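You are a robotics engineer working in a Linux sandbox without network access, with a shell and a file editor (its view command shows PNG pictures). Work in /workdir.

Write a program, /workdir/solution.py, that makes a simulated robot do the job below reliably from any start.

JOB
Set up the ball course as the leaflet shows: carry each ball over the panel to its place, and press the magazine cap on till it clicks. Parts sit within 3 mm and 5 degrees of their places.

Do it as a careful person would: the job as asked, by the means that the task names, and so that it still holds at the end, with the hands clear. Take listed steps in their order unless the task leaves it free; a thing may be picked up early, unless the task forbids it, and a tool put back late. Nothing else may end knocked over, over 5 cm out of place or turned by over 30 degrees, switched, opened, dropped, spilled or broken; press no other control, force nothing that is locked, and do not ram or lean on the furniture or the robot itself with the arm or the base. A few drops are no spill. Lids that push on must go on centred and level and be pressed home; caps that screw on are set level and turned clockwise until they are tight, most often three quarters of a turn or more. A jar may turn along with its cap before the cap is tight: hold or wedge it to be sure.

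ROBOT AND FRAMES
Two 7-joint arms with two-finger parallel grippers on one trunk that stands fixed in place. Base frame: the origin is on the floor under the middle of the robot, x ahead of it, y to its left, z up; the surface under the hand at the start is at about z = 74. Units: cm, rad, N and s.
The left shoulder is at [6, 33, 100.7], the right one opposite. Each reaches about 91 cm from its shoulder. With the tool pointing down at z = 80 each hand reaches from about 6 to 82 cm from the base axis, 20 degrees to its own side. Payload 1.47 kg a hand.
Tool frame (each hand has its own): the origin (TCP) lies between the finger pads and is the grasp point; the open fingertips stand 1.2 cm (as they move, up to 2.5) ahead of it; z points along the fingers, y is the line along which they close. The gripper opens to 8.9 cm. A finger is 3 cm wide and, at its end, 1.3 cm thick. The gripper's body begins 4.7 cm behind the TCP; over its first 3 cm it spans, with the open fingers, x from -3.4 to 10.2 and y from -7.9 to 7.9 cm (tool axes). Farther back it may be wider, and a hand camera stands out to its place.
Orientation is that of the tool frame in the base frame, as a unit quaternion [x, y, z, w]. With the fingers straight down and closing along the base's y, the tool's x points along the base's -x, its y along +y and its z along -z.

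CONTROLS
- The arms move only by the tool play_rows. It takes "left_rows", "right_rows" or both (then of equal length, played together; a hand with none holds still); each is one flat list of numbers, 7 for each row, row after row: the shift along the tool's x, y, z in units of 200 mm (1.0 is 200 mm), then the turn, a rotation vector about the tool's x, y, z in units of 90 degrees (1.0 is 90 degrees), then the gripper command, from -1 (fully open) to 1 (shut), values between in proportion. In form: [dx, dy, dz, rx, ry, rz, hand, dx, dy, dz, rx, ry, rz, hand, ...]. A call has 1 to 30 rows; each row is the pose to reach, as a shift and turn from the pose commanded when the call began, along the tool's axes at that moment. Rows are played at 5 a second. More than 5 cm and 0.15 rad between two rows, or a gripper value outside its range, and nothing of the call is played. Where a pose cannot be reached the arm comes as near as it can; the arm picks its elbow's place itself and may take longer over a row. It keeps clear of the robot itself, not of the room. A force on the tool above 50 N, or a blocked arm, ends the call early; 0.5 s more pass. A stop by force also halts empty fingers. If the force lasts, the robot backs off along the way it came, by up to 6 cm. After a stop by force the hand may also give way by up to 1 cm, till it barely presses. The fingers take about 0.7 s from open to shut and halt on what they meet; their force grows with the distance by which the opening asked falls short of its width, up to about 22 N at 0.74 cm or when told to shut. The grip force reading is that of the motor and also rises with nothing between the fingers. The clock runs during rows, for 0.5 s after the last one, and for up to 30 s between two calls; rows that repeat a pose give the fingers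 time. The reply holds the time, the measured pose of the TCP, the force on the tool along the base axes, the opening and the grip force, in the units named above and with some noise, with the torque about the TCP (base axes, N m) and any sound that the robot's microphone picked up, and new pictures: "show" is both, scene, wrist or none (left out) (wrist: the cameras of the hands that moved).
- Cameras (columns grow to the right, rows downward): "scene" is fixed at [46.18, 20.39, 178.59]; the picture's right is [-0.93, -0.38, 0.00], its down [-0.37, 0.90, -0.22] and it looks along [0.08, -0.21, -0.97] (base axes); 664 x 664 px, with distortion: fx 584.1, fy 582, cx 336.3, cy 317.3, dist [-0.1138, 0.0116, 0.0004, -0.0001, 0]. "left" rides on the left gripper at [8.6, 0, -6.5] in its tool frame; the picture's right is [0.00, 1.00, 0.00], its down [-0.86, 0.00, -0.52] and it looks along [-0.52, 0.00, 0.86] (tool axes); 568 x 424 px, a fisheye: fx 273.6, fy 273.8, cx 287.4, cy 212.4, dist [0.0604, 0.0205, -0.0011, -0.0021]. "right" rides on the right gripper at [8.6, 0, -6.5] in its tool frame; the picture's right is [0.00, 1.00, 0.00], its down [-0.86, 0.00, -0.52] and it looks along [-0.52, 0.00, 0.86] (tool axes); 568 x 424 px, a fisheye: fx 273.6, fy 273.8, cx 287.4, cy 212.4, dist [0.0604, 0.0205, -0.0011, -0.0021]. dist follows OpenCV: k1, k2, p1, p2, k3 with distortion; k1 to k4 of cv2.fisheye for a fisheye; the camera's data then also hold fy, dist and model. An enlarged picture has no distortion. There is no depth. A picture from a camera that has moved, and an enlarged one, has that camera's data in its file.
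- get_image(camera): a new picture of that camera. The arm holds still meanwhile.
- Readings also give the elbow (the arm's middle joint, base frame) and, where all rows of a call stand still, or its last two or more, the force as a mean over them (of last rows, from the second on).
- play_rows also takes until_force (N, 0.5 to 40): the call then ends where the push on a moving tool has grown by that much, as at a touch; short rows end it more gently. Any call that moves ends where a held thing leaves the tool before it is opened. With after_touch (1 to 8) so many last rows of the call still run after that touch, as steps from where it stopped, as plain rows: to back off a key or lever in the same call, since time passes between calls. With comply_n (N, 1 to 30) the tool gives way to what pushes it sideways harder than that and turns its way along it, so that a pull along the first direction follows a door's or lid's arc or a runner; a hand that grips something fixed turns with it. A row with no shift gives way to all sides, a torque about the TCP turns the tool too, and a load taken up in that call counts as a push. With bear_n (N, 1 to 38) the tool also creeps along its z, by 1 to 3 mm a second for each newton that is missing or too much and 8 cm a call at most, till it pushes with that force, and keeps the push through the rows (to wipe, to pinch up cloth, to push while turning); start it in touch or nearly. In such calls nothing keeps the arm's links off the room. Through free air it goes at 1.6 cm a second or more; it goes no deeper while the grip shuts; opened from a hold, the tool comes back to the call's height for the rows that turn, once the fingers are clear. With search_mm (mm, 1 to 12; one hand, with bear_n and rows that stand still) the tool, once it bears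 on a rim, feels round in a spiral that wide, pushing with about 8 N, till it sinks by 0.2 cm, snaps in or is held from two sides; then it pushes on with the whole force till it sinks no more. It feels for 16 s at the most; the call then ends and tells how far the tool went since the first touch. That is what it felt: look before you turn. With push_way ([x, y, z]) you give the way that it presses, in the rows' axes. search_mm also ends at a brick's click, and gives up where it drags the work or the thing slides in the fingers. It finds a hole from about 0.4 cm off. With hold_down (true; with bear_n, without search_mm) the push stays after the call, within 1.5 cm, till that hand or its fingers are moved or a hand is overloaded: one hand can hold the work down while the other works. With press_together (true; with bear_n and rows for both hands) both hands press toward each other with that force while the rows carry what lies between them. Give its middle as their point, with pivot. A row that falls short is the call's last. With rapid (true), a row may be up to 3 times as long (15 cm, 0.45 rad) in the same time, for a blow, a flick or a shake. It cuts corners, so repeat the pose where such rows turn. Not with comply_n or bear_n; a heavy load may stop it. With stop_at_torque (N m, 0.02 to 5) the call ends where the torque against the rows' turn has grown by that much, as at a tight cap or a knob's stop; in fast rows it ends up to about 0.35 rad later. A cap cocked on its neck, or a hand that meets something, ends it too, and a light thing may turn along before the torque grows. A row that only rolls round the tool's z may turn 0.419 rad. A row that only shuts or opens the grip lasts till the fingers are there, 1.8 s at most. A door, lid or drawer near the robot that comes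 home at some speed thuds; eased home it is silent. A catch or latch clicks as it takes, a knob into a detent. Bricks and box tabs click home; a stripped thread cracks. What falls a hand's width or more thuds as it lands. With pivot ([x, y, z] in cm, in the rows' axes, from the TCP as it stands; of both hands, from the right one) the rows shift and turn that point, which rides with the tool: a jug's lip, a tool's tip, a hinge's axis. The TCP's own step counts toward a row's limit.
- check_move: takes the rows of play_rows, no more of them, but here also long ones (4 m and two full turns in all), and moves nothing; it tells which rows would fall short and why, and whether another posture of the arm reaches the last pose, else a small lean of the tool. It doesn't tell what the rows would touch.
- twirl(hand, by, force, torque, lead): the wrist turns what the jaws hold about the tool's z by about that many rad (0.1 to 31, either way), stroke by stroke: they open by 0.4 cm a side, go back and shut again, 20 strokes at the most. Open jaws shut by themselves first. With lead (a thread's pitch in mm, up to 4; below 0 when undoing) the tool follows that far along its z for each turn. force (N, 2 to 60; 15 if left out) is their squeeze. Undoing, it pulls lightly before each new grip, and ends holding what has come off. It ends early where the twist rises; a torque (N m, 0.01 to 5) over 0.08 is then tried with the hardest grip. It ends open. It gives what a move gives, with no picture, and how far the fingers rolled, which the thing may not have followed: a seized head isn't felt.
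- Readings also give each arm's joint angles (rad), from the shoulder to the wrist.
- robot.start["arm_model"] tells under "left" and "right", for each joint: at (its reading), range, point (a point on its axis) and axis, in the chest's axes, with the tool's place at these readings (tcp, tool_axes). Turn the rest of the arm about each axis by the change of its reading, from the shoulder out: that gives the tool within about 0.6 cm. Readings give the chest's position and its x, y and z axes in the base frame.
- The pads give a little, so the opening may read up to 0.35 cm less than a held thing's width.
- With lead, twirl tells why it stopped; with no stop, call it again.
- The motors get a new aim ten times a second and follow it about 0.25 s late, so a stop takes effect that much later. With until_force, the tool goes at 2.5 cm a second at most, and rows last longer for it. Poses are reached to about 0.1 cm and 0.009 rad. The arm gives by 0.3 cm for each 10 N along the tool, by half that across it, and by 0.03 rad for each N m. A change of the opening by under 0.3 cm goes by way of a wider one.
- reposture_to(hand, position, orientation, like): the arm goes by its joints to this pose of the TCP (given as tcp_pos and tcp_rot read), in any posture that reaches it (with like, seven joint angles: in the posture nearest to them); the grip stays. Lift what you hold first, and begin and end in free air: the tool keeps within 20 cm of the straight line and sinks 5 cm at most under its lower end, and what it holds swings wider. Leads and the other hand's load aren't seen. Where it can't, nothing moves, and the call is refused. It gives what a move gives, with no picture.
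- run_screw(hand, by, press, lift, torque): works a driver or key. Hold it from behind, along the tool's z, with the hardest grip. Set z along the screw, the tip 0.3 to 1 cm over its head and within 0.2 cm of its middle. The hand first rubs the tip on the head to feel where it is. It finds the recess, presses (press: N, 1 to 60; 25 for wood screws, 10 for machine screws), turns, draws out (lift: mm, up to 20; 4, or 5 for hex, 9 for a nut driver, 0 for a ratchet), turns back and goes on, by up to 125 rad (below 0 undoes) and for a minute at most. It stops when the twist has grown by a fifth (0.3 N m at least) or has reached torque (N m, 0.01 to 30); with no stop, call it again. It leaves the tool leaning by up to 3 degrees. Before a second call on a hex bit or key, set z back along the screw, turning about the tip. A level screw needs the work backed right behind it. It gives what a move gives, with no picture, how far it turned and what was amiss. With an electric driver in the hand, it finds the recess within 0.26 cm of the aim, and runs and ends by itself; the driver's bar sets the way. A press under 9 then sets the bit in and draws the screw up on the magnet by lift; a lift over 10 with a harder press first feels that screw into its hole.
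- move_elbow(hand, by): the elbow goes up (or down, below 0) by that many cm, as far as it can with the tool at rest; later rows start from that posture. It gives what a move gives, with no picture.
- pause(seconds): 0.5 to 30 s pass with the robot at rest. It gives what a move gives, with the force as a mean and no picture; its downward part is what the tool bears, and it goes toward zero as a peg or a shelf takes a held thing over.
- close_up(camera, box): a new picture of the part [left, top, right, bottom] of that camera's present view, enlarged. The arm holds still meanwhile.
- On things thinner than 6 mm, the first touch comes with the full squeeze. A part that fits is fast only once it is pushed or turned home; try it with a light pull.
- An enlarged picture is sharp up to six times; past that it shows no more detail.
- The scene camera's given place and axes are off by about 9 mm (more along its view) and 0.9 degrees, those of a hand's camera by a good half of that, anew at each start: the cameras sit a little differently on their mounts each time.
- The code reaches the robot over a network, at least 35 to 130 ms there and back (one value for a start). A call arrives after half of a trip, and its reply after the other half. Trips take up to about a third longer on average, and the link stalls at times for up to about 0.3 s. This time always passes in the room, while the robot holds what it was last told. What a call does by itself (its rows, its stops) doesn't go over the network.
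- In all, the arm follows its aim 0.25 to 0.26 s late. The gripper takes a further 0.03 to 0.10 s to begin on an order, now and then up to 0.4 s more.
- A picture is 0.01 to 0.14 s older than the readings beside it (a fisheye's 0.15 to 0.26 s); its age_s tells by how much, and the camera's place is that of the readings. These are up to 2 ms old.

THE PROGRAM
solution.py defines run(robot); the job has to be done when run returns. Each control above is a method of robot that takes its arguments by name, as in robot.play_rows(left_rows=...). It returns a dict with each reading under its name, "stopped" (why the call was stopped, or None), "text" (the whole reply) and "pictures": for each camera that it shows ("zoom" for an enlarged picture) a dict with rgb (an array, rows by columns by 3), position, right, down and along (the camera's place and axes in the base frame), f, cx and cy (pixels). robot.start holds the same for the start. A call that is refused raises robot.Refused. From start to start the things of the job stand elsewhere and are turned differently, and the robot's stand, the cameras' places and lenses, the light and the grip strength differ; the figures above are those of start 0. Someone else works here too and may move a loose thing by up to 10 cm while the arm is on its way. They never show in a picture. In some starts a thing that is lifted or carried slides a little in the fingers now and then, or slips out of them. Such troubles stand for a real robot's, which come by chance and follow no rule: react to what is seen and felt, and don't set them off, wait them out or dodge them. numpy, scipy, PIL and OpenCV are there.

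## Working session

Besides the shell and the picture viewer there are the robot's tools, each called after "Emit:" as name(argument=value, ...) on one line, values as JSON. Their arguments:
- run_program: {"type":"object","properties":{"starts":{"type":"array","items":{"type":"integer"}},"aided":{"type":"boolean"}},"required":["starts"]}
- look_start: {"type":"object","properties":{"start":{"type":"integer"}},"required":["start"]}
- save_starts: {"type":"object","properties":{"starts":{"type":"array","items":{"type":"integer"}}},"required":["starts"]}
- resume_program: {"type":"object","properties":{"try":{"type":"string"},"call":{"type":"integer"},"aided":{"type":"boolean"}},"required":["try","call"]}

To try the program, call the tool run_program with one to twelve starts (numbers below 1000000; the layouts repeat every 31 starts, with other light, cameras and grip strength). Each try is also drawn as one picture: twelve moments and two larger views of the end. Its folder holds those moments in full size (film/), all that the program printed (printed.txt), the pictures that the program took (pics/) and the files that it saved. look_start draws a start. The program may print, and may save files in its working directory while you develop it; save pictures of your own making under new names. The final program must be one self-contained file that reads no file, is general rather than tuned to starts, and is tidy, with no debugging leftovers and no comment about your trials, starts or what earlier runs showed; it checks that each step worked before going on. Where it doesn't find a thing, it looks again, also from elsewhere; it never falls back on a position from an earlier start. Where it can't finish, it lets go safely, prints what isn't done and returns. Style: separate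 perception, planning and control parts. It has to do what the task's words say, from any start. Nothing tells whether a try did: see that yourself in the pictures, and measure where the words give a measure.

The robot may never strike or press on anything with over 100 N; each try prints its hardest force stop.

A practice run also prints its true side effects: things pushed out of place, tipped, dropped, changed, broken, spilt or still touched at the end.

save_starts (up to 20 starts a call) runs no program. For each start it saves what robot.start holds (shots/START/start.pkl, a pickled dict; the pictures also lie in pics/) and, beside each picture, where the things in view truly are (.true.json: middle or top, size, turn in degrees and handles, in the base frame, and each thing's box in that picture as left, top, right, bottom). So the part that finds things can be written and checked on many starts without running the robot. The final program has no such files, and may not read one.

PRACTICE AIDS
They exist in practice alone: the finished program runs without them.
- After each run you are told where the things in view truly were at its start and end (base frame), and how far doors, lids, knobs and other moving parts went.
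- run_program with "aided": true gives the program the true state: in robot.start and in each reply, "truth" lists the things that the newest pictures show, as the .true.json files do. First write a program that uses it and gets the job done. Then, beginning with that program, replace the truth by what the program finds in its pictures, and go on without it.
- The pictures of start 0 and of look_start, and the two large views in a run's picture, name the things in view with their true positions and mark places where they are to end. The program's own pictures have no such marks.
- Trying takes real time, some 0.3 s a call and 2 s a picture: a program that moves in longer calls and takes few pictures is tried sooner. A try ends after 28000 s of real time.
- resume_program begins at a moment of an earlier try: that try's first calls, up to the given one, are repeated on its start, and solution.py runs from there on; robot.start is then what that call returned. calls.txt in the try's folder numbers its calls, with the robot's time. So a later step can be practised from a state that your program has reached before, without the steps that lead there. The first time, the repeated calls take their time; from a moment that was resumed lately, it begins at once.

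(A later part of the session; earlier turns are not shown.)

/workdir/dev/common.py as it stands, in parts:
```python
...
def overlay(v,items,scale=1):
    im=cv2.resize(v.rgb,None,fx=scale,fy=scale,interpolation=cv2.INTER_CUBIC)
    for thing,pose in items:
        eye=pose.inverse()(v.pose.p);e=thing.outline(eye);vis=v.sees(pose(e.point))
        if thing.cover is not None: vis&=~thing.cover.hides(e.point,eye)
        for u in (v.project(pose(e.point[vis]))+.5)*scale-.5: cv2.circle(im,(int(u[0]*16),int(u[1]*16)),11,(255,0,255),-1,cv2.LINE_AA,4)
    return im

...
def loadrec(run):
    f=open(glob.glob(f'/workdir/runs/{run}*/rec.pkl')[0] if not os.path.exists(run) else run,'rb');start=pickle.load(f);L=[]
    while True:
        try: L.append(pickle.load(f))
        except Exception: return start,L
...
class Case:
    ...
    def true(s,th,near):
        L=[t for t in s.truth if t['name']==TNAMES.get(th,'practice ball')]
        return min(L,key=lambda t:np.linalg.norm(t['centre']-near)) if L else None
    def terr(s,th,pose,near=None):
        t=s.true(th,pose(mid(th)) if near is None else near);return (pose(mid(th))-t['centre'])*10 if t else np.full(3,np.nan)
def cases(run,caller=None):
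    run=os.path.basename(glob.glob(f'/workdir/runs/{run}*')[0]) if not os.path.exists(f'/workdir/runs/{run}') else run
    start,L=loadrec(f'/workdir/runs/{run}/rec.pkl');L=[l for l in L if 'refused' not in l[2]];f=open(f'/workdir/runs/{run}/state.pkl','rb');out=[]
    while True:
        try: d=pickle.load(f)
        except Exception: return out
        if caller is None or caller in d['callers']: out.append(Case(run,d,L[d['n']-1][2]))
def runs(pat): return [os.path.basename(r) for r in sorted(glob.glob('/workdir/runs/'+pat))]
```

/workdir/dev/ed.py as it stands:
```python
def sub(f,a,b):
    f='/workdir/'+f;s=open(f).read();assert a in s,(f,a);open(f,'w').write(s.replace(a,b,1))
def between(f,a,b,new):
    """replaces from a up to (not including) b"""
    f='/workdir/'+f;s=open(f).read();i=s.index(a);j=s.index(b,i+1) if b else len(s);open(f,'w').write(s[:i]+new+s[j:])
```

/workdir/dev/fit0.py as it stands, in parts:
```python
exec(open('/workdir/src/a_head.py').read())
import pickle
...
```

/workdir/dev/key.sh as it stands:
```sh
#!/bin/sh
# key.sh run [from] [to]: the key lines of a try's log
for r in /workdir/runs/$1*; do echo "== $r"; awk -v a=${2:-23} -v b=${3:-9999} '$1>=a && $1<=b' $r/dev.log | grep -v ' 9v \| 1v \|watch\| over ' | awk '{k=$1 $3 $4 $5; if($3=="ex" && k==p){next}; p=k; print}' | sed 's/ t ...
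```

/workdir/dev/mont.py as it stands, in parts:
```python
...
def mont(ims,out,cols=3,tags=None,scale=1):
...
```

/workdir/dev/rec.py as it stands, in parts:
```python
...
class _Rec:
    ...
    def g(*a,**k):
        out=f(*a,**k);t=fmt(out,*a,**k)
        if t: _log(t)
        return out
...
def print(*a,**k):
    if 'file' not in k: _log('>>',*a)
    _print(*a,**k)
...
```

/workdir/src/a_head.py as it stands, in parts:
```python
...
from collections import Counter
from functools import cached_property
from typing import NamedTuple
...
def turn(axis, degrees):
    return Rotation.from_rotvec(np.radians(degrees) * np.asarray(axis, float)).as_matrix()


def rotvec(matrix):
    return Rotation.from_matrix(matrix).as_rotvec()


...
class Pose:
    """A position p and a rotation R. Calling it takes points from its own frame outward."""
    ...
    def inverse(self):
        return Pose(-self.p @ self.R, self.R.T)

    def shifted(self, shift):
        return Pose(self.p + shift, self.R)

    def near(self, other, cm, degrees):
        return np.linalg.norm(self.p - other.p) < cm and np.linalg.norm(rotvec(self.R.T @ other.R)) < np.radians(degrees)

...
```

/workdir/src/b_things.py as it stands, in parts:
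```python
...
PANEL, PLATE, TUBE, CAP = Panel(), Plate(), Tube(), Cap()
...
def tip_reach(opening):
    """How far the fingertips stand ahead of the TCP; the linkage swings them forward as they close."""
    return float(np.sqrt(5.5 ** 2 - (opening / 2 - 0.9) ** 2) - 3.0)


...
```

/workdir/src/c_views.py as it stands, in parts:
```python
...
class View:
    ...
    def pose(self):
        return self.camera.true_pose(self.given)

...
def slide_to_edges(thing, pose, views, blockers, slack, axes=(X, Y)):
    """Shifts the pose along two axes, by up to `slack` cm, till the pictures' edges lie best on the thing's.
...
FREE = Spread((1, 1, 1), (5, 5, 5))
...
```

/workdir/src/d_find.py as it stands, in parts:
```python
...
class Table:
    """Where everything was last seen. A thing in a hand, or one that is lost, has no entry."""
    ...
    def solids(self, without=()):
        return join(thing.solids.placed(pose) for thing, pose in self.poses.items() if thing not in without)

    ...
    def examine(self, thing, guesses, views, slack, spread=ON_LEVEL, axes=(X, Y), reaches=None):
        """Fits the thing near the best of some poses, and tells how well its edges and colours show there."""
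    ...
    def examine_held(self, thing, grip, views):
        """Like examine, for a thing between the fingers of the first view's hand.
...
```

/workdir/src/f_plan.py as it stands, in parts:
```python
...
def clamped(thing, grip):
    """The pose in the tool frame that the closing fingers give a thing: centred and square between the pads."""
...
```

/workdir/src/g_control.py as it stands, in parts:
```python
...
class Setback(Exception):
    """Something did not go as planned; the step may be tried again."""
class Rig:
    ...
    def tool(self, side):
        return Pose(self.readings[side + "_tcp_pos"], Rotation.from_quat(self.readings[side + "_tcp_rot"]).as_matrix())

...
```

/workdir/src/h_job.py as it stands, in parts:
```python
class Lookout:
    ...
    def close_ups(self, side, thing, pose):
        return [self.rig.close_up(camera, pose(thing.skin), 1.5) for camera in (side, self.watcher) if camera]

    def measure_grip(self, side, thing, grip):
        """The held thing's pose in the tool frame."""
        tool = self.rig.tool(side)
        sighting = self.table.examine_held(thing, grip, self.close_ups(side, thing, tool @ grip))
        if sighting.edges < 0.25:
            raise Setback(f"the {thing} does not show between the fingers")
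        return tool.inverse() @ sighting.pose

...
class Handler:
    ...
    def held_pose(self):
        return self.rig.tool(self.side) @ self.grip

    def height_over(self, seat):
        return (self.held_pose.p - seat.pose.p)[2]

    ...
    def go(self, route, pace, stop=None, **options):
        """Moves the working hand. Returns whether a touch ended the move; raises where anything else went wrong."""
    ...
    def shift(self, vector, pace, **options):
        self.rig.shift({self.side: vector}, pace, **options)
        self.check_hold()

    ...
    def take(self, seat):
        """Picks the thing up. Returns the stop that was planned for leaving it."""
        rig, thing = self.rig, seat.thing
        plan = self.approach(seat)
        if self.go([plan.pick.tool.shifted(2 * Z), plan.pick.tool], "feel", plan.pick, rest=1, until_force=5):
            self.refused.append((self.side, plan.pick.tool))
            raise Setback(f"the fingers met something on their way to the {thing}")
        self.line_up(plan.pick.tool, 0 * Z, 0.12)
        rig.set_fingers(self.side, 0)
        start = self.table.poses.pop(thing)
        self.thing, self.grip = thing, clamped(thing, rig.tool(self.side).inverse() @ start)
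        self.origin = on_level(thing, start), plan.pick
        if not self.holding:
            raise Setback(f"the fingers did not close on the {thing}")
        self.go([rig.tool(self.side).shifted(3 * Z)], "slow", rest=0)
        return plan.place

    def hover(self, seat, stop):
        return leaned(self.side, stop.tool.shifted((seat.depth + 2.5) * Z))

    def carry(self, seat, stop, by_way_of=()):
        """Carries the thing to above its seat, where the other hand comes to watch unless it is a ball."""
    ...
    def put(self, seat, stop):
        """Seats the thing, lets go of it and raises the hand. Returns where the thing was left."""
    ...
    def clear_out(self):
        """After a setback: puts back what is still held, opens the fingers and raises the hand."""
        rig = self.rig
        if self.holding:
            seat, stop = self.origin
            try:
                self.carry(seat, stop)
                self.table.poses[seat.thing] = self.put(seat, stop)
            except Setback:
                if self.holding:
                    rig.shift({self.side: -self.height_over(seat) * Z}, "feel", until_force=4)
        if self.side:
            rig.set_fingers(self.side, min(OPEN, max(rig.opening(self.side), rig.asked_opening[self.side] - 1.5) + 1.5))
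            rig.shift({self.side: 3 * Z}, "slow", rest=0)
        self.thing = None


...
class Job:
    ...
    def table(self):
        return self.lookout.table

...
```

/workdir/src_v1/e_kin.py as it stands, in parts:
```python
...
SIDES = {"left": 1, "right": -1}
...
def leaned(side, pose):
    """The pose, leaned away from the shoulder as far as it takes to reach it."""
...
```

Emit:
run_program(starts=[93,95,97,100,101,118], aided=true)

```text
start 93: the program ran to its end; ended at 415 s after 242 calls; force stops 0; side effects: none; picture: runs/015_start93/film.png
truly, at the start (base frame, cm): magazine tube middle [66.1, 31.1, 80.1], turned -91.0 degrees; tall ball stand middle [53.0, 34.3, 79.4], turned -29.0 degrees; short ball stand middle [53.6, 22.7, 75.5], turned 85.0 degrees; hurdle plate middle [47.5, 8.4, 79.0], turned -89.0 degrees; practice ball middle [47.4, -15.9, 75.9], turned 104.0 degrees; practice ball middle [83.4, -13.8, 75.9], turned -177.0 degrees; practice ball middle [54.9, -17.2, 75.9], turned 60.0 degrees; practice ball middle [48.0, -4.2, 75.9], turned 62.0 degrees; practice ball middle [60.7, -44.3, 75.9], turned 19.0 degrees; magazine cap middle [82.0, 22.3, 74.9], turned 174.0 degrees; parts rack middle [47.3, 15.4, 75.3], turned -89.0 degrees; ball rack middle [61.5, -28.5, 74.5], turned -90.0 degrees
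truly, at the end (base frame, cm): magazine tube middle [65.5, 11.5, 83.7], turned -110.0 degrees; tall ball stand middle [69.5, -11.0, 82.8], turned -59.0 degrees; short ball stand middle [61.5, -11.0, 80.8], turned 107.0 degrees; hurdle plate middle [65.6, 0.0, 81.2], turned 180.0 degrees; practice ball middle [65.5, 11.7, 79.5], turned 123.0 degrees; practice ball middle [65.5, 11.4, 83.3], turned -168.0 degrees; practice ball middle [69.5, -11.0, 89.6], turned 42.0 degrees; practice ball middle [61.5, -11.0, 85.6], turned 39.0 degrees; magazine cap middle [65.5, 11.5, 89.9], turned 154.0 degrees
The ball course is set up.
real 736 cpu 83

start 95: the program ran to its end; ended at 387 s after 231 calls; force stops 0; side effects: none; picture: runs/015_start95/film.png
truly, at the start (base frame, cm): magazine tube middle [71.0, 35.7, 80.1], turned -48.0 degrees; tall ball stand middle [67.8, 23.3, 79.4], turned -71.0 degrees; short ball stand middle [36.5, -14.5, 77.4], turned 28.0 degrees; hurdle plate middle [47.1, 13.0, 79.0], turned -90.0 degrees; practice ball middle [79.6, -13.5, 75.9], turned -167.0 degrees; practice ball middle [50.2, -10.4, 75.9], turned 29.0 degrees; practice ball middle [42.2, -26.4, 75.9], turned 44.0 degrees; practice ball middle [56.4, -23.5, 76.4], turned 11.0 degrees; practice ball middle [64.0, -37.1, 75.9], turned 30.0 degrees; magazine cap middle [58.1, 36.2, 74.9], turned 90.0 degrees; ball rack middle [56.5, -23.5, 74.5], turned -90.0 degrees; ring binder middle [82.5, -52.0, 89.9], turned -90.0 degrees; parts rack middle [47.0, 20.0, 75.3], turned -90.0 degrees
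truly, at the end (base frame, cm): magazine tube middle [60.5, 16.5, 83.7], turned -68.0 degrees; tall ball stand middle [64.5, -5.9, 82.8], turned -32.0 degrees; short ball stand middle [56.5, -6.0, 80.8], turned 48.0 degrees; hurdle plate middle [60.5, 5.0, 81.2], turned 0.0 degrees; practice ball middle [60.5, 16.3, 79.5], turned -136.0 degrees; practice ball middle [60.5, 16.6, 83.3], turned -4.0 degrees; practice ball middle [64.5, -5.9, 89.6], turned -30.0 degrees; practice ball middle [56.5, -6.0, 85.6], turned 50.0 degrees; magazine cap middle [60.5, 16.5, 89.9], turned 59.0 degrees
The ball course is set up.
real 697 cpu 78

start 97: the program ran to its end; ended at 548 s after 348 calls; force stops 0; side effects: none; picture: runs/015_start97/film.png
truly, at the start (base frame, cm): magazine tube middle [79.5, 11.6, 80.1], turned 157.0 degrees; tall ball stand middle [55.0, 12.5, 79.4], turned 88.0 degrees; short ball stand middle [48.9, 34.2, 77.4], turned -89.0 degrees; hurdle plate middle [45.5, -1.2, 79.0], turned -94.0 degrees; practice ball middle [55.1, -11.0, 75.9], turned 21.0 degrees; practice ball middle [48.3, -17.0, 75.9], turned 57.0 degrees; practice ball middle [71.6, -39.4, 76.4], turned 9.0 degrees; practice ball middle [48.0, -23.5, 75.9], turned -3.0 degrees; practice ball middle [77.2, -12.2, 75.9], turned 121.0 degrees; magazine cap middle [54.5, 25.6, 74.9], turned -126.0 degrees; parts rack middle [46.0, 5.8, 75.3], turned -94.0 degrees; ball rack middle [63.3, -32.1, 74.5], turned -103.0 degrees
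truly, at the end (base frame, cm): magazine tube middle [65.4, 11.5, 83.7], turned 157.0 degrees; tall ball stand middle [69.5, -11.0, 82.8], turned 68.0 degrees; short ball stand middle [61.5, -11.0, 80.8], turned -130.0 degrees; hurdle plate middle [65.6, 0.0, 81.2], turned 180.0 degrees; practice ball middle [65.4, 11.7, 79.5], turned -8.0 degrees; practice ball middle [65.4, 11.4, 83.3], turned 84.0 degrees; practice ball middle [69.5, -11.0, 89.6], turned 7.0 degrees; practice ball middle [61.5, -11.0, 85.6], turned 149.0 degrees; magazine cap middle [65.4, 11.5, 89.9], turned -147.0 degrees
Setback: the hurdle plate does not show between the fingers.
The ball course is set up.
real 965 cpu 113

start 100: the program ran to its end; ended at 413 s after 247 calls; force stops 0; side effects: none; picture: runs/015_start100/film.png
truly, at the start (base frame, cm): magazine tube middle [66.3, -4.3, 80.1], turned 176.0 degrees; tall ball stand middle [43.7, 33.8, 79.4], turned -93.0 degrees; short ball stand middle [38.3, -10.5, 77.4], turned 5.0 degrees; hurdle plate middle [41.1, 3.4, 79.0], turned -94.0 degrees; practice ball middle [36.9, -22.8, 75.9], turned 6.0 degrees; practice ball middle [50.3, -43.2, 75.9], turned -155.0 degrees; practice ball middle [67.0, -27.5, 75.9], turned -133.0 degrees; practice ball middle [41.8, -46.6, 75.9], turned -158.0 degrees; practice ball middle [45.0, -18.5, 75.9], turned 144.0 degrees; magazine cap middle [64.6, 14.9, 74.9], turned 64.0 degrees; ball rack middle [51.5, -33.5, 74.5], turned -90.0 degrees; parts rack middle [41.5, 10.4, 75.3], turned -94.0 degrees
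truly, at the end (base frame, cm): magazine tube middle [55.5, 6.5, 83.7], turned -164.0 degrees; tall ball stand middle [59.5, -16.0, 82.8], turned -133.0 degrees; short ball stand middle [51.5, -16.0, 80.8], turned -4.0 degrees; hurdle plate middle [55.6, -5.0, 81.2], turned 180.0 degrees; practice ball middle [55.6, 6.4, 79.5], turned 45.0 degrees; practice ball middle [55.3, 6.6, 83.3], turned -21.0 degrees; practice ball middle [55.6, 6.5, 87.1], turned -95.0 degrees; practice ball middle [59.5, -16.0, 89.6], turned -108.0 degrees; practice ball middle [51.5, -16.0, 85.6], turned 172.0 degrees; magazine cap middle [55.5, 6.5, 89.9], turned 13.0 degrees; ball rack middle [51.5, -33.5, 74.5], turned -90.0 degrees
The ball course is set up.
real 744 cpu 86

start 101: the program ran to its end; ended at 401 s after 234 calls; force stops 0; side effects: none; picture: runs/015_start101/film.png
truly, at the start (base frame, cm): magazine tube middle [61.1, 23.4, 80.1], turned 141.0 degrees; tall ball stand middle [33.8, 4.0, 79.4], turned -39.0 degrees; short ball stand middle [45.9, 6.5, 77.4], turned -176.0 degrees; hurdle plate middle [39.0, 3.0, 79.0], turned -90.0 degrees; practice ball middle [41.9, -17.5, 75.9], turned -174.0 degrees; practice ball middle [62.5, -30.2, 76.4], turned 120.0 degrees; practice ball middle [51.9, -49.8, 75.9], turned -100.0 degrees; practice ball middle [43.2, -8.7, 75.9], turned 84.0 degrees; practice ball middle [69.7, -16.3, 75.9], turned -140.0 degrees; magazine cap middle [69.4, 6.1, 74.9], turned 118.0 degrees; parts rack middle [39.0, 10.0, 75.3], turned -90.0 degrees; ball rack middle [52.3, -32.8, 74.5], turned -92.0 degrees
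truly, at the end (base frame, cm): magazine tube middle [55.5, 6.5, 83.7], turned 121.0 degrees; tall ball stand middle [59.5, -16.0, 82.8], turned -68.0 degrees; short ball stand middle [51.5, -16.0, 80.8], turned 164.0 degrees; hurdle plate middle [55.5, -4.9, 81.2], turned -180.0 degrees; practice ball middle [55.6, 6.6, 79.5], turned -163.0 degrees; practice ball middle [55.4, 6.5, 83.3], turned 150.0 degrees; practice ball middle [59.5, -16.0, 89.6], turned 114.0 degrees; practice ball middle [51.5, -16.0, 85.6], turned -180.0 degrees; magazine cap middle [55.5, 6.5, 89.9], turned 128.0 degrees; ball rack middle [52.3, -32.8, 74.5], turned -92.0 degrees
The ball course is set up.
real 700 cpu 94

start 118: the program ran to its end; ended at 443 s after 264 calls; force stops 0; side effects: none; picture: runs/015_start118/film.png
truly, at the start (base frame, cm): magazine tube middle [61.4, 35.7, 80.1], turned -121.0 degrees; tall ball stand middle [75.0, 15.7, 79.4], turned 57.0 degrees; short ball stand middle [48.7, -7.5, 77.4], turned -87.0 degrees; hurdle plate middle [53.0, 9.8, 79.0], turned -84.0 degrees; practice ball middle [47.8, -26.3, 75.9], turned 153.0 degrees; practice ball middle [79.5, -28.1, 75.9], turned -65.0 degrees; practice ball middle [48.3, -15.6, 75.9], turned -114.0 degrees; practice ball middle [46.6, -33.0, 75.9], turned -21.0 degrees; practice ball middle [71.2, -40.0, 75.9], turned 167.0 degrees; magazine cap middle [79.2, -2.8, 74.9], turned -178.0 degrees; parts rack middle [52.3, 16.8, 75.3], turned -84.0 degrees; ball rack middle [61.5, -28.5, 74.5], turned -90.0 degrees
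truly, at the end (base frame, cm): magazine tube middle [65.5, 11.6, 83.7], turned -140.0 degrees; tall ball stand middle [69.5, -11.0, 82.8], turned 107.0 degrees; short ball stand middle [61.5, -11.0, 80.8], turned -98.0 degrees; hurdle plate middle [65.5, 0.1, 81.2], turned 180.0 degrees; practice ball middle [65.5, 11.4, 79.5], turned -177.0 degrees; practice ball middle [65.5, 11.7, 83.3], turned -26.0 degrees; practice ball middle [69.5, -11.0, 89.6], turned -1.0 degrees; practice ball middle [61.5, -11.0, 85.6], turned -114.0 degrees; magazine cap middle [65.5, 11.6, 89.9], turned -109.0 degrees
The ball course is set up.
real 809 cpu 86
```

```bash
cd /workdir && ls runs/015_start97; dev/key.sh 015_start97 39 125 | head -50; grep -h "TRUE\|MOVED\|>>" runs/015*/dev.log | cut -c1-150
```

```text
calls.txt
dev.log
film
film.png
pics
printed.txt
rec.pkl
solution.py
state.pkl
== /workdir/runs/015_start97
 42 82 ex hurdle plate 1vz 0.98 0.86 [-0.2 0.2 -0.3] [11. -4. 1.] at [45.5 -1.19 74.77] TERR [-0.2 -0.3 0.2] t0
 45 89 TRUE slide hurdle plate [-2.8 0.2 27.8] tilt 1 at [45.5, -1.1, 79.2] open 0.6
 49 97 ex hurdle plate 2vz 0.39 0.31 [0.9 -0.8 -9.1] [-4. 11. 8.] at [65.46 0.1 82.54] TERR [-0.1 0.1 18.9] t1
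 49 97 grip [-1.4 0.08 8.81] [-0.8 0.8 9.1] [-2. -12. -9.] open 0.60
 50 99 TRUE slide hurdle plate [-1.6 0.1 0.9] tilt 2 at [65.4, 0.1, 84.1] open 0.6
 55 109 call  row 6 (right hand): touch
 55 109 TRUE slide hurdle plate [1.4 0.5 -1. ] tilt 1 at [65.6, 0.1, 81.3] open 0.6
 56 111 call  row 6 (right hand): touch
 58 111 ex hurdle plate 2vz 0.26 0.36 [-1.3 -0. 11.4] [6. 24. 6.] at [65.38 0.11 80.06] TERR [-0.2 -0.1 30.1] t1
 58 111 grip [-1.31 0.08 7.67] [0.9 -0. -11.4] [7. -24. -5.] open 0.60
 61 113 ex hurdle plate 2vz 0.24 0.39 [0.4 -0. 0.3] [0. -13. 3.] at [65.48 0.04 83. ] TERR [-0.9 -0.8 30.5] t1
 61 113 >> Setback: the hurdle plate does not show between the fingers.
 66 125 ex hurdle plate 2vz 0.29 0.33 [0.2 0.5 -0.6] [20. 6. 16.] at [45.51 -1.1 79.45] TERR [0.5 -1. 30. ] t1
 66 125 grip [-1.27 0.09 7.74] [0.4 0.1 0.7] [10. 19. -14.] open 0.60
 67 127 TRUE slide hurdle plate [-2.1 -1.7 -0.1] tilt 2 at [45.5, -1.0, 79.3] open 0.6
 68 128 TRUE slide hurdle plate [-1.7 0.7 -0.2] tilt 1 at [45.5, -1.0, 79.2] open 0.6
 71 132 call  row 4 (right hand): touch
 71 132 TRUE slide hurdle plate [-1.3 -1.2 0.7] tilt 0 at [45.5, -1.3, 79.0] open 0.6
 73 132 ex hurdle plate 2vz 0.29 0.36 [-2.6 -1.2 2.5] [-11. 23. -16.] at [45.55 -0.99 78.13] TERR [0.1 -0.7 33.6] t0
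 73 132 grip [-1.34 -0.15 7.45] [-0.7 -2.4 -2.9] [17. -14. 22.] open 0.60
 76 134 ex hurdle plate 2vz 0.27 0.35 [-0.9 -0.7 -0.3] [-23. 6. -16.] at [45.45 -1.08 78.63] TERR [-0.6 -0.6 32.7] t0
 76 134 grip [-1.42 -0.23 7.45] [-0.8 -0.8 0. ] [-1. -24. 15.] open 0.60
 80 139 TRUE slide hurdle plate [-1.2 -1.2 -0.7] tilt 1 at [45.7, -1.3, 79.0] open 0.6
 81 141 call  row 5 (right hand): touch
 83 141 ex hurdle plate 2vz 0.34 0.38 [0.8 -0.4 -3. ] [-22. -5. 3.] at [45.93 -0.96 77.78] TERR [0.1 0.4 29.2] t1
 83 141 grip [-1.55 -0.17 7.73] [-1.3 0.6 2.7] [-5. -21. -6.] open 0.60
 86 143 ex hurdle plate 2vz 0.25 0.37 [-0.4 0.9 -1.1] [18. 2. 0.] at [45.93 -0.89 78.6 ] TERR [0.2 0.5 28.3] t1
 86 143 grip [-1.5 -0.22 7.86] [0.5 -0.5 1.3] [3. 18. 2.] open 0.60
 91 150 call  row 5 (right hand): touch
 93 150 ex hurdle plate 2vz 0.35 0.39 [0.2 -0.5 -0.2] [-13. 1. 10.] at [45.63 -1.27 77.61] TERR [0.7 0.4 27.5] t1
 93 150 grip [-1.55 -0.19 7.86] [-0.5 0.3 0. ] [3. -13. -10.] open 0.60
 96 152 ex hurdle plate 2vz 0.25 0.28 [-0.1 -0.1 0.2] [4. 1. -4.] at [45.57 -1.4 78.68] TERR [0.1 -0. 28.2] t1
 96 152 grip [-1.56 -0.2 7.84] [-0.1 -0.1 -0.2] [-0. 4. 4.] open 0.60
 98 155 call  row 5 (right hand): touch
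100 155 ex hurdle plate 2vz 0.29 0.27 [-0.1 0. -0.2] [-3. -2. -4.] at [45.71 -0.96 77.63] TERR [0.6 0.3 27.6] t1
100 155 grip [-1.56 -0.21 7.86] [-0. -0.1 0.2] [-4. -3. 3.] open 0.60
103 158 ex hurdle plate 2vz 0.26 0.21 [-0.1 0.1 -0.2] [3. 1. -1.] at [45.66 -1.05 78.69] TERR [0.1 0.2 28.2] t1
103 158 grip [-1.55 -0.23 7.88] [0.1 -0.1 0.2] [1. 2. 1.] open 0.60
106 162 call  row 4 (right hand): touch
106 162 TRUE slide hurdle plate [0. 1.2 -1.3] tilt 1 at [45.5, -1.3, 79.1] open 0.6
108 162 ex hurdle plate 2vz 0.34 0.37 [0.5 -0.4 0.8] [-4. -4. 0.] at [45.54 -0.91 77.69] TERR [0.1 0.6 28.3] t1
108 162 grip [-1.57 -0.17 7.79] [-0.1 0.5 -0.9] [-4. -4. -2.] open 0.60
111 164 ex hurdle plate 2vz 0.24 0.29 [-0.7 0.3 0.8] [2. 5. -4.] at [45.43 -0.95 78.77] TERR [0.1 0. 30.1] t0
112 167 call  row 4 (right hand): touch
 31  69    TRUE slide hurdle plate [0.1 0.4 4.9] tilt 1 at [55.8, -4.9, 87.1] open 0.6
247 412 >> The ball course is set up.
247 412 >> real 744 cpu 86
133 246    TRUE slide cap [-1.2  0.2 -6.7] tilt 1 at [55.6, 6.4, 89.9] open 5.49
180 318    TRUE slide tall stand [-1.5  0.4 -0.8] tilt 0 at [59.7, -16.0, 85.0] open 4.19
234 401 >> The ball course is set up.
234 401 >> real 700 cpu 94
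175 307    TRUE slide short stand [ 1.7 -0.   0.2] tilt 1 at [61.6, -11.0, 85.4] open 4.19
264 443 >> The ball course is set up.
264 443 >> real 809 cpu 86
 80 152    TRUE slide black ball [ 1.6 -0.3 -0.5] tilt 1 at [65.5, 11.6, 92.2] open 3.77
242 415 >> The ball course is set up.
242 415 >> real 736 cpu 83
 75 141    TRUE slide black ball [-1.  -0.2 -4.1] tilt 7 at [60.2, 16.2, 94.8] open 3.77
131 235    TRUE slide cap [-0.6  0.  -6.7] tilt 1 at [60.7, 16.5, 89.9] open 5.47
231 386 >> The ball course is set up.
231 386 >> real 697 cpu 78
 45  89    TRUE slide hurdle plate [-2.8  0.2 27.8] tilt 1 at [45.5, -1.1, 79.2] open 0.6
 50  99    TRUE slide hurdle plate [-1.6  0.1  0.9] tilt 2 at [65.4, 0.1, 84.1] open 0.6
 55 109    TRUE slide hurdle plate [ 1.4  0.5 -1. ] tilt 1 at [65.6, 0.1, 81.3] open 0.6
 61 113 >> Setback: the hurdle plate does not show between the fingers.
 67 127    TRUE slide hurdle plate [-2.1 -1.7 -0.1] tilt 2 at [45.5, -1.0, 79.3] open 0.6
 68 128    TRUE slide hurdle plate [-1.7  0.7 -0.2] tilt 1 at [45.5, -1.0, 79.2] open 0.6
 71 132    TRUE slide hurdle plate [-1.3 -1.2  0.7] tilt 0 at [45.5, -1.3, 79.0] open 0.6
 80 139    TRUE slide hurdle plate [-1.2 -1.2 -0.7] tilt 1 at [45.7, -1.3, 79.0] open 0.6
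106 162    TRUE slide hurdle plate [ 0.   1.2 -1.3] tilt 1 at [45.5, -1.3, 79.1] open 0.6
162 264    TRUE slide tube [0.7 0.3 1.4] tilt 1 at [65.6, 11.3, 88.3] open 4.7
187 300    TRUE slide black ball [ 1.9  0.1 -0.3] tilt 0 at [65.5, 11.3, 94.1] open 3.74
207 330    TRUE slide white ball [0.9 0.4 1.3] tilt 0 at [65.5, 11.3, 92.1] open 3.77
244 391    TRUE slide cap [ 0.8 -0.1  1.4] tilt 1 at [65.5, 11.3, 91.1] open 5.5
285 456    TRUE slide tall stand [-0.1 -0.1  5.7] tilt 1 at [69.6, -11.0, 86.8] open 4.09
310 494    TRUE slide orange ball [ 0.5  0.1 -4.1] tilt 18 at [61.5, -11.1, 86.9] open 3.75
348 547 >> The ball course is set up.
348 547 >> real 965 cpu 113
```

```bash
cd /workdir/dev && cat > jumps.py <<'E'
from common import *
for run in runs(sys.argv[1]):
    s,L=loadrec(run);last={};tools={}
    for i,r in enumerate([s]+[l[2] for l in L]):
        for k in SIDES:
            if k+'_tcp_pos' in r: tools[k]=(np.array(r[k+'_tcp_pos']),r[k+'_opening'])
        T={}
        for t in r.get('truth',[]): T.setdefault(t['name'],[]).append(np.array(t['centre']))
        for n,cs in T.items():
            for c in cs:
                old=last.setdefault(n,[])
                if c[2]<80.5 and old and (n!='practice ball' or len(old)>=5) and min(np.linalg.norm(c-o) for o in old)>.5 and min(np.linalg.norm(c-p) for p,o in tools.values())>9: print(run,i,n,c,'from',min(old,key=lambda o:np.linalg.norm(c-o)))
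                if not old or min(np.linalg.norm(c-o) for o in old)>.3: old.append(c)
E
python3 jumps.py '01[3-5]*' | cut -c1-140
```

```text
013_start93 75 practice ball [65.6 11.7 79.9] from [65.5 11.6 91.2]
013_start93 161 short ball stand [46.7 -4.7 75.6] from [ 60.2 -10.6  81.4]
013_start93 161 practice ball [48.3 -1.7 75.9] from [48.  -4.2 75.9]
013_start93 162 short ball stand [48.5 -1.4 75.5] from [46.7 -4.7 75.6]
013_start93 162 practice ball [55.6  1.  75.9] from [48.3 -1.7 75.9]
013_start96 77 practice ball [55.5 16.3 79.7] from [55.5 16.4 91.2]
013_start96 97 practice ball [71.9 15.1 76.2] from [55.5 16.3 79.7]
013_start96 98 practice ball [64.5 35.9 75.9] from [55.5 16.3 79.7]
013_start96 100 practice ball [63.8 37.9 75.9] from [64.4 36.3 75.9]
013_start98 76 practice ball [55.6  6.5 80.1] from [55.6  6.4 91.3]
013_start98 77 practice ball [55.6  6.5 79.5] from [55.6  6.5 80.1]
013_start99 74 practice ball [50.6 11.6 79.6] from [50.6 11.7 91.5]
014_start93 89 practice ball [65.5 11.5 80.2] from [65.5 11.5 91.3]
014_start93 90 practice ball [65.5 11.5 79.5] from [65.5 11.5 80.2]
014_start94 79 practice ball [55.5  6.5 80.4] from [55.7  6.5 91.2]
014_start94 80 practice ball [55.5  6.5 79.5] from [55.5  6.5 80.4]
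014_start96 85 practice ball [55.7 16.5 79.5] from [55.7 16.5 80.5]
014_start97 100 practice ball [65.4 11.6 79.9] from [65.5 11.2 91.5]
015_start100 90 practice ball [55.6  6.4 79.5] from [55.6  6.4 80.7]
015_start101 83 practice ball [55.6  6.6 79.7] from [55.6  6.5 91.2]
015_start118 108 practice ball [65.5 11.4 80.2] from [65.5 11.4 91.1]
015_start118 109 practice ball [65.5 11.4 79.5] from [65.5 11.4 80.2]
015_start93 82 practice ball [65.5 11.7 80.3] from [65.4 11.7 91.2]
015_start93 83 practice ball [65.5 11.7 79.5] from [65.5 11.7 80.3]
015_start95 80 practice ball [60.6 16.5 80.4] from [60.6 16.5 91.5]
015_start95 81 practice ball [60.6 16.5 79.5] from [60.6 16.5 80.4]
015_start97 192 practice ball [65.5 11.5 80.4] from [65.7 11.3 91.2]
015_start97 193 practice ball [65.5 11.5 79.5] from [65.5 11.5 80.4]
```

```bash
cd /workdir/dev && python3 - <<'E'
from ed import *
between('src/d_find.py','''        slid = self.examine(thing, guesses, views, 1.3''','''    def colour_of''','''        slid = self.examine(thing, guesses, views, 1.3, spread, tool.R.T[::2])
        if max(kept.edges, slid.edges) < 0.5:
            farther = [guess.shifted(way * tool.axis) for guess in guesses for way in (-2.4, 2.4)]
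            slid = max(slid, self.examine(thing, farther, views, 1.3, spread, tool.R.T[::2]), key=lambda sighting: sighting.edges)
        return slid if slid.edges > max(kept.edges + 0.1, 0.4) else kept

''')
E
cat > t15.py <<'E'
from common import *
for run in runs(sys.argv[1]):
    C=cases(run,'measure_grip');i=0
    while i<len(C):
        G=[C[i]]
        if i+1<len(C) and C[i+1].n==C[i].n+1 and C[i+1].d['camera']!=C[i].d['camera']: G.append(C[i+1])
        i+=len(G);c=G[0];V=[g.view for g in G];t=c.true(c.thing,V[0].tool.p)
        if c.thing is not PLATE and len(sys.argv)>2: continue
        out=[]
        for vs in (V,V[:1]):
            t0=time.time();s=c.table.examine_held(c.thing,c.grip,vs);e=c.terr(c.thing,s.pose,vs[0].tool.p)
            out.append((round(s.edges,2),round(float(np.linalg.norm(e)),1),round(time.time()-t0,1)))
        if max(o[1] for o in out)>2 or min(o[0] for o in out)<0.55: print(run[4:],c.n,c.thing,len(V),out)
E
python3 t15.py '015*'
```

```text
start100 41 hurdle plate 2 [(0.78, 1.1, 1.0), (1.0, 2.2, 0.3)]
start101 38 hurdle plate 2 [(0.94, 0.8, 0.9), (1.0, 2.2, 0.2)]
start101 134 cap 2 [(0.73, 0.2, 1.3), (0.53, 4.6, 0.5)]
start118 65 hurdle plate 2 [(0.85, 1.1, 0.7), (0.85, 2.8, 0.2)]
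start93 33 hurdle plate 2 [(0.85, 1.3, 1.0), (0.9, 3.2, 0.3)]
start93 40 hurdle plate 2 [(0.9, 1.1, 0.9), (0.93, 2.2, 0.3)]
start95 32 hurdle plate 2 [(0.95, 0.4, 1.1), (0.96, 3.9, 0.3)]
start95 38 hurdle plate 2 [(0.81, 1.0, 0.9), (0.68, 3.1, 0.3)]
start97 57 hurdle plate 2 [(0.89, 1.4, 1.6), (0.49, 30.8, 0.2)]
start97 60 hurdle plate 2 [(0.24, 30.6, 1.5), (0.53, 23.1, 0.2)]
start97 72 hurdle plate 2 [(0.29, 32.6, 1.8), (0.45, 43.1, 0.7)]
start97 75 hurdle plate 2 [(0.27, 32.7, 1.9), (0.49, 44.5, 0.3)]
start97 82 hurdle plate 2 [(0.96, 1.5, 1.8), (0.46, 32.6, 0.6)]
start97 85 hurdle plate 2 [(0.25, 28.3, 1.9), (0.49, 29.4, 0.2)]
start97 92 hurdle plate 2 [(0.35, 27.5, 1.8), (0.51, 30.8, 0.3)]
start97 95 hurdle plate 2 [(0.93, 1.3, 1.5), (0.52, 29.8, 0.2)]
start97 99 hurdle plate 2 [(0.29, 27.6, 1.8), (0.51, 31.0, 0.3)]
start97 102 hurdle plate 2 [(0.95, 0.8, 1.7), (0.53, 31.0, 0.3)]
start97 107 hurdle plate 2 [(0.96, 1.3, 1.8), (0.54, 29.0, 0.3)]
start97 110 hurdle plate 2 [(0.59, 1.6, 1.8), (0.51, 32.0, 0.3)]
start97 142 hurdle plate 2 [(0.9, 0.9, 1.0), (0.92, 2.9, 0.3)]
start97 148 hurdle plate 2 [(0.98, 1.5, 1.0), (0.93, 2.2, 0.2)]
start97 164 tube 2 [(0.5, 1.3, 1.1), (0.63, 1.3, 0.4)]
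start97 172 tube 2 [(0.49, 1.6, 1.1), (0.63, 1.7, 0.5)]
start97 294 tall stand 2 [(0.86, 0.6, 1.3), (0.63, 2.1, 0.4)]
```

```bash
cd /workdir/dev && python3 - <<'E'
from common import *
C={c.n:c for c in cases('015_start97','measure_grip')};ims=[]
for n in (48,60,85):
    c=C[n];V=[c.view,C[n+1].view];tool=V[0].tool
    t=c.true(c.thing,tool.p);true=(tool@c.grip);true=true.shifted(t['centre']-true(PLATE.middle))
    s=c.table.examine_held(c.thing,c.grip,V);bl=c.table.solids(without=[PLATE,TUBE])
    print(n,s.edges,slide_to_edges(PLATE,true,V,bl,.3,tool.R.T[::2])[0],slide_to_edges(PLATE,s.pose,V,bl,.3,tool.R.T[::2])[0],c.table.examine(PLATE,[true],V,.3,FREE).edges)
    ims+=[overlay(v,[(PLATE,s.pose)]) for v in V]
mont(ims[::2]+ims[1::2],'/workdir/v/a.png',3,None,.7)
E
```

```text
48 0.8880597014925373 0.5635761702295948 0.7955152870668266 0.8888888888888888
60 0.24050632911392406 0.6207855861204532 0.3073456181067705 0.6796875
85 0.25170068027210885 0.37699264546308775 0.31725095729049696 0.45
```

View /workdir/v/a.png

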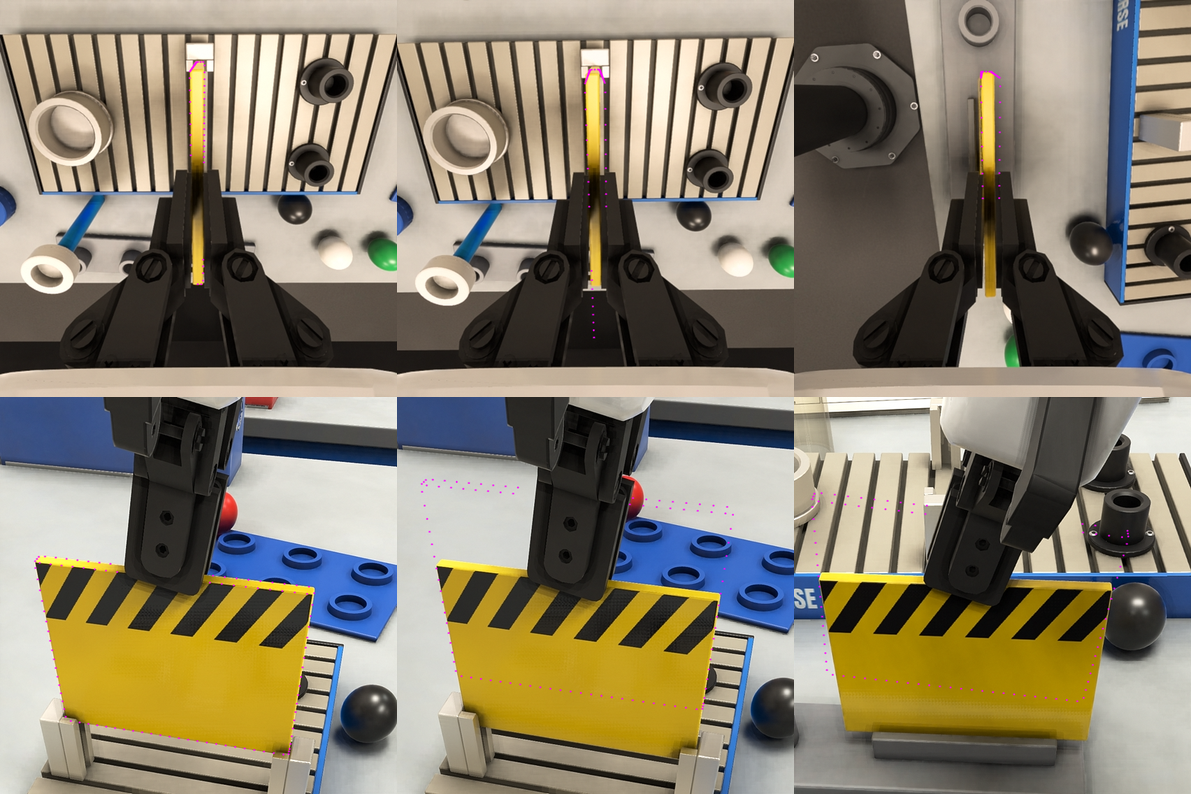

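```bash
cd /workdir/dev && python3 - <<'E'
from common import *
C={c.n:c for c in cases('015_start97','measure_grip')};ims=[]
ex=Table.examine
def ex2(self,th,gs,vs,*a,**k):
    o=ex(self,th,gs,vs,*a,**k);print('  ex',len(gs),round(o.edges,2),c.terr(th,o.pose,tool.p),rotvec(tool.R.T@o.pose.R@(c.grip.R).T)*57);return o
Table.examine=ex2
for n in (60,85):
    c=C[n];V=[c.view,C[n+1].view];tool=V[0].tool
    s=c.table.examine_held(c.thing,c.grip,V);bl=c.table.solids(without=[PLATE,TUBE])
    t=c.true(c.thing,tool.p);true=(tool@c.grip);print(tool.R.T@(t['centre']-true(PLATE.middle)),c.grip.R)
    for sw in (0,-3,3,-6,6,10,-10):
        pads=Pose(tip_reach(.6)/2*Z);g=(tool @ pads @ Pose(R=turn(Y, sw)) @ pads.inverse() @ c.grip).shifted(2.4*tool.axis)
        v,p=slide_to_edges(PLATE,g,V,bl,1.3,tool.R.T[::2]);print(sw,round(v,2),c.terr(PLATE,p,tool.p))
E
```

```text
  ex 1 0.24 [-0.9  -0.83 30.54] [ 0.06  0.76 -0.19]
  ex 13 0.29 [-0.27 -0.36 24.73] [ 0.07 -0.17 -0.02]
  ex 26 0.4 [-1.26 -1.9  -1.02] [-0.24  2.81 -1.54]
[-0.49 -0.07  2.99] [[ 0.98 -0.01  0.21]
 [-0.01 -1.    0.  ]
 [ 0.21 -0.   -0.98]]
0 0.37 [-1.65 -0.68 -1.22]
-3 0.23 [ 0.13 -0.71  1.08]
3 0.4 [-0.72 -0.7   0.52]
-6 0.19 [-1.41 -0.7   2.82]
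6 0.28 [-3.07 -0.68  1.67]
10 0.26 [-5.55 -0.67  6.21]
-10 0.17 [-3.11 -0.66 -5.75]
  ex 1 0.25 [ 0.17  0.47 28.32] [0.19 1.01 0.1 ]
  ex 13 0.3 [-0.24 -5.89 29.51] [ 0.46 10.6   0.24]
  ex 26 0.26 [-0.36 -6.55 38.89] [-0.26 13.89 -0.02]
[-0.96 -0.19  2.78] [[ 0.97  0.    0.25]
 [-0.   -1.    0.03]
 [ 0.25 -0.03 -0.97]]
0 0.25 [ 1.01  0.29 18.57]
-3 0.3 [ 2.08  0.47 -2.59]
3 0.24 [ 1.01 -0.02 18.15]
-6 0.29 [ 1.87 -1.36 -1.04]
6 0.26 [ 1.03 -1.39 15.66]
10 0.3 [ 0.76 -4.9  16.01]
-10 0.2 [ 1.9  -3.65 -4.85]
```

```bash
cd /workdir/dev && python3 - <<'E'
from ed import *
sub('src/d_find.py','if max(kept.edges, slid.edges) < 0.5:','if max(kept.edges, slid.edges) < 0.65:')
sub('src/h_job.py','sighting = self.table.examine_held(thing, grip, self.close_ups(side, thing, tool @ grip))','sighting = self.table.examine_held(thing, clamped(thing, grip), self.close_ups(side, thing, tool @ grip))')
sub('src/h_job.py','''        self.go([rig.tool(self.side).shifted(3 * Z)], "slow", rest=0)
        return plan.place
''','''        self.go([rig.tool(self.side).shifted(3 * Z)], "slow", rest=1)
        taken, self.grip = self.grip, self.lookout.measure_grip(self.side, thing, self.grip)
        if not self.grip.inverse().near(taken.inverse(), 1.5, 25):
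            raise Setback(f"the {thing} slid in the fingers")
        return plan.place
''')
between('src/h_job.py','''        if self.holding:
            seat, stop = self.origin''','''        if self.side:''','''        if self.holding:
            seat, stop = self.origin
            if np.hypot(*(self.held_pose.p - seat.pose.p)[:2]) > 1.5:
                with suppress(Setback):
                    self.carry(seat, stop)
                    self.table.poses[seat.thing] = self.put(seat, stop)
            if self.holding:
                rig.shift({self.side: -(self.height_over(seat) + 1) * Z}, "feel", until_force=4)
                self.table.poses[seat.thing] = seat.pose
''')
sub('src/a_head.py','from functools','from contextlib import suppress\nfrom functools')
sub('src/h_job.py','return leaned(self.side, stop.tool.shifted((seat.depth + 2.5) * Z))','return leaned(self.side, stop.tool.shifted((seat.depth + 3) * Z))')
E
grep -n "^def clamped" -A8 ../src/f_plan.py; python3 - <<'E'
import re
s=open('/workdir/dev/t15.py').read().replace("examine_held(c.thing,c.grip,vs)","examine_held(c.thing,clamped(c.thing,c.grip),vs)");open('/workdir/dev/t15.py','w').write(s)
E
python3 t15.py '015*'; cd ..; ./build.sh
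```

```text
279:def clamped(thing, grip):
280-    """The pose in the tool frame that the closing fingers give a thing: centred and square between the pads."""
281-    if thing is PLATE:
282-        squaring = aligning(grip.R[:, 1], np.sign(grip.R[1, 1]) * Y)
283-    else:
284-        squaring = np.eye(3) if isinstance(thing, Ball) else aligning(grip.axis, grip.axis * [1, 0, 1])
285-    return Pose(squaring @ grip.p * [1, 0, 1], squaring @ grip.R)
286-
287-
start100 41 hurdle plate 2 [(0.78, 1.1, 0.7), (0.92, 3.0, 0.1)]
start101 38 hurdle plate 2 [(0.94, 0.8, 0.6), (1.0, 2.3, 0.1)]
start101 134 cap 2 [(0.72, 0.2, 1.0), (0.54, 4.6, 1.3)]
start118 65 hurdle plate 2 [(0.85, 1.1, 0.6), (0.88, 2.7, 0.1)]
start93 33 hurdle plate 2 [(0.85, 1.3, 0.8), (0.9, 3.2, 0.2)]
start93 40 hurdle plate 2 [(0.91, 1.1, 0.7), (0.93, 2.1, 0.2)]
start95 32 hurdle plate 2 [(0.95, 0.4, 0.7), (0.96, 3.9, 0.2)]
start95 38 hurdle plate 2 [(0.81, 1.0, 0.6), (0.97, 3.0, 0.1)]
start97 57 hurdle plate 2 [(0.91, 1.3, 1.7), (0.48, 30.9, 0.6)]
start97 60 hurdle plate 2 [(0.74, 0.9, 1.7), (0.72, 6.6, 0.5)]
start97 72 hurdle plate 2 [(0.96, 1.6, 1.3), (0.67, 4.7, 0.2)]
start97 75 hurdle plate 2 [(0.95, 1.3, 1.2), (0.63, 2.8, 0.5)]
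start97 82 hurdle plate 2 [(0.95, 1.5, 1.5), (0.84, 13.4, 0.2)]
start97 85 hurdle plate 2 [(0.83, 1.4, 1.5), (0.58, 4.7, 0.6)]
start97 92 hurdle plate 2 [(0.91, 1.5, 1.6), (0.67, 7.1, 0.3)]
start97 95 hurdle plate 2 [(0.65, 2.5, 1.8), (0.6, 3.9, 0.6)]
start97 99 hurdle plate 2 [(0.96, 1.5, 2.1), (0.73, 7.0, 0.7)]
start97 107 hurdle plate 2 [(0.96, 1.3, 1.4), (0.62, 3.0, 0.5)]
start97 110 hurdle plate 2 [(0.95, 1.0, 1.4), (0.59, 4.3, 0.5)]
start97 142 hurdle plate 2 [(0.9, 0.9, 0.8), (0.92, 2.9, 0.2)]
start97 148 hurdle plate 2 [(0.98, 1.5, 0.8), (0.93, 2.2, 0.2)]
start97 164 tube 2 [(0.5, 1.3, 1.6), (0.63, 1.3, 0.8)]
start97 172 tube 2 [(0.48, 1.6, 1.6), (0.63, 1.7, 0.7)]
start97 294 tall stand 2 [(0.85, 0.6, 1.4), (0.67, 3.9, 0.4)]
```

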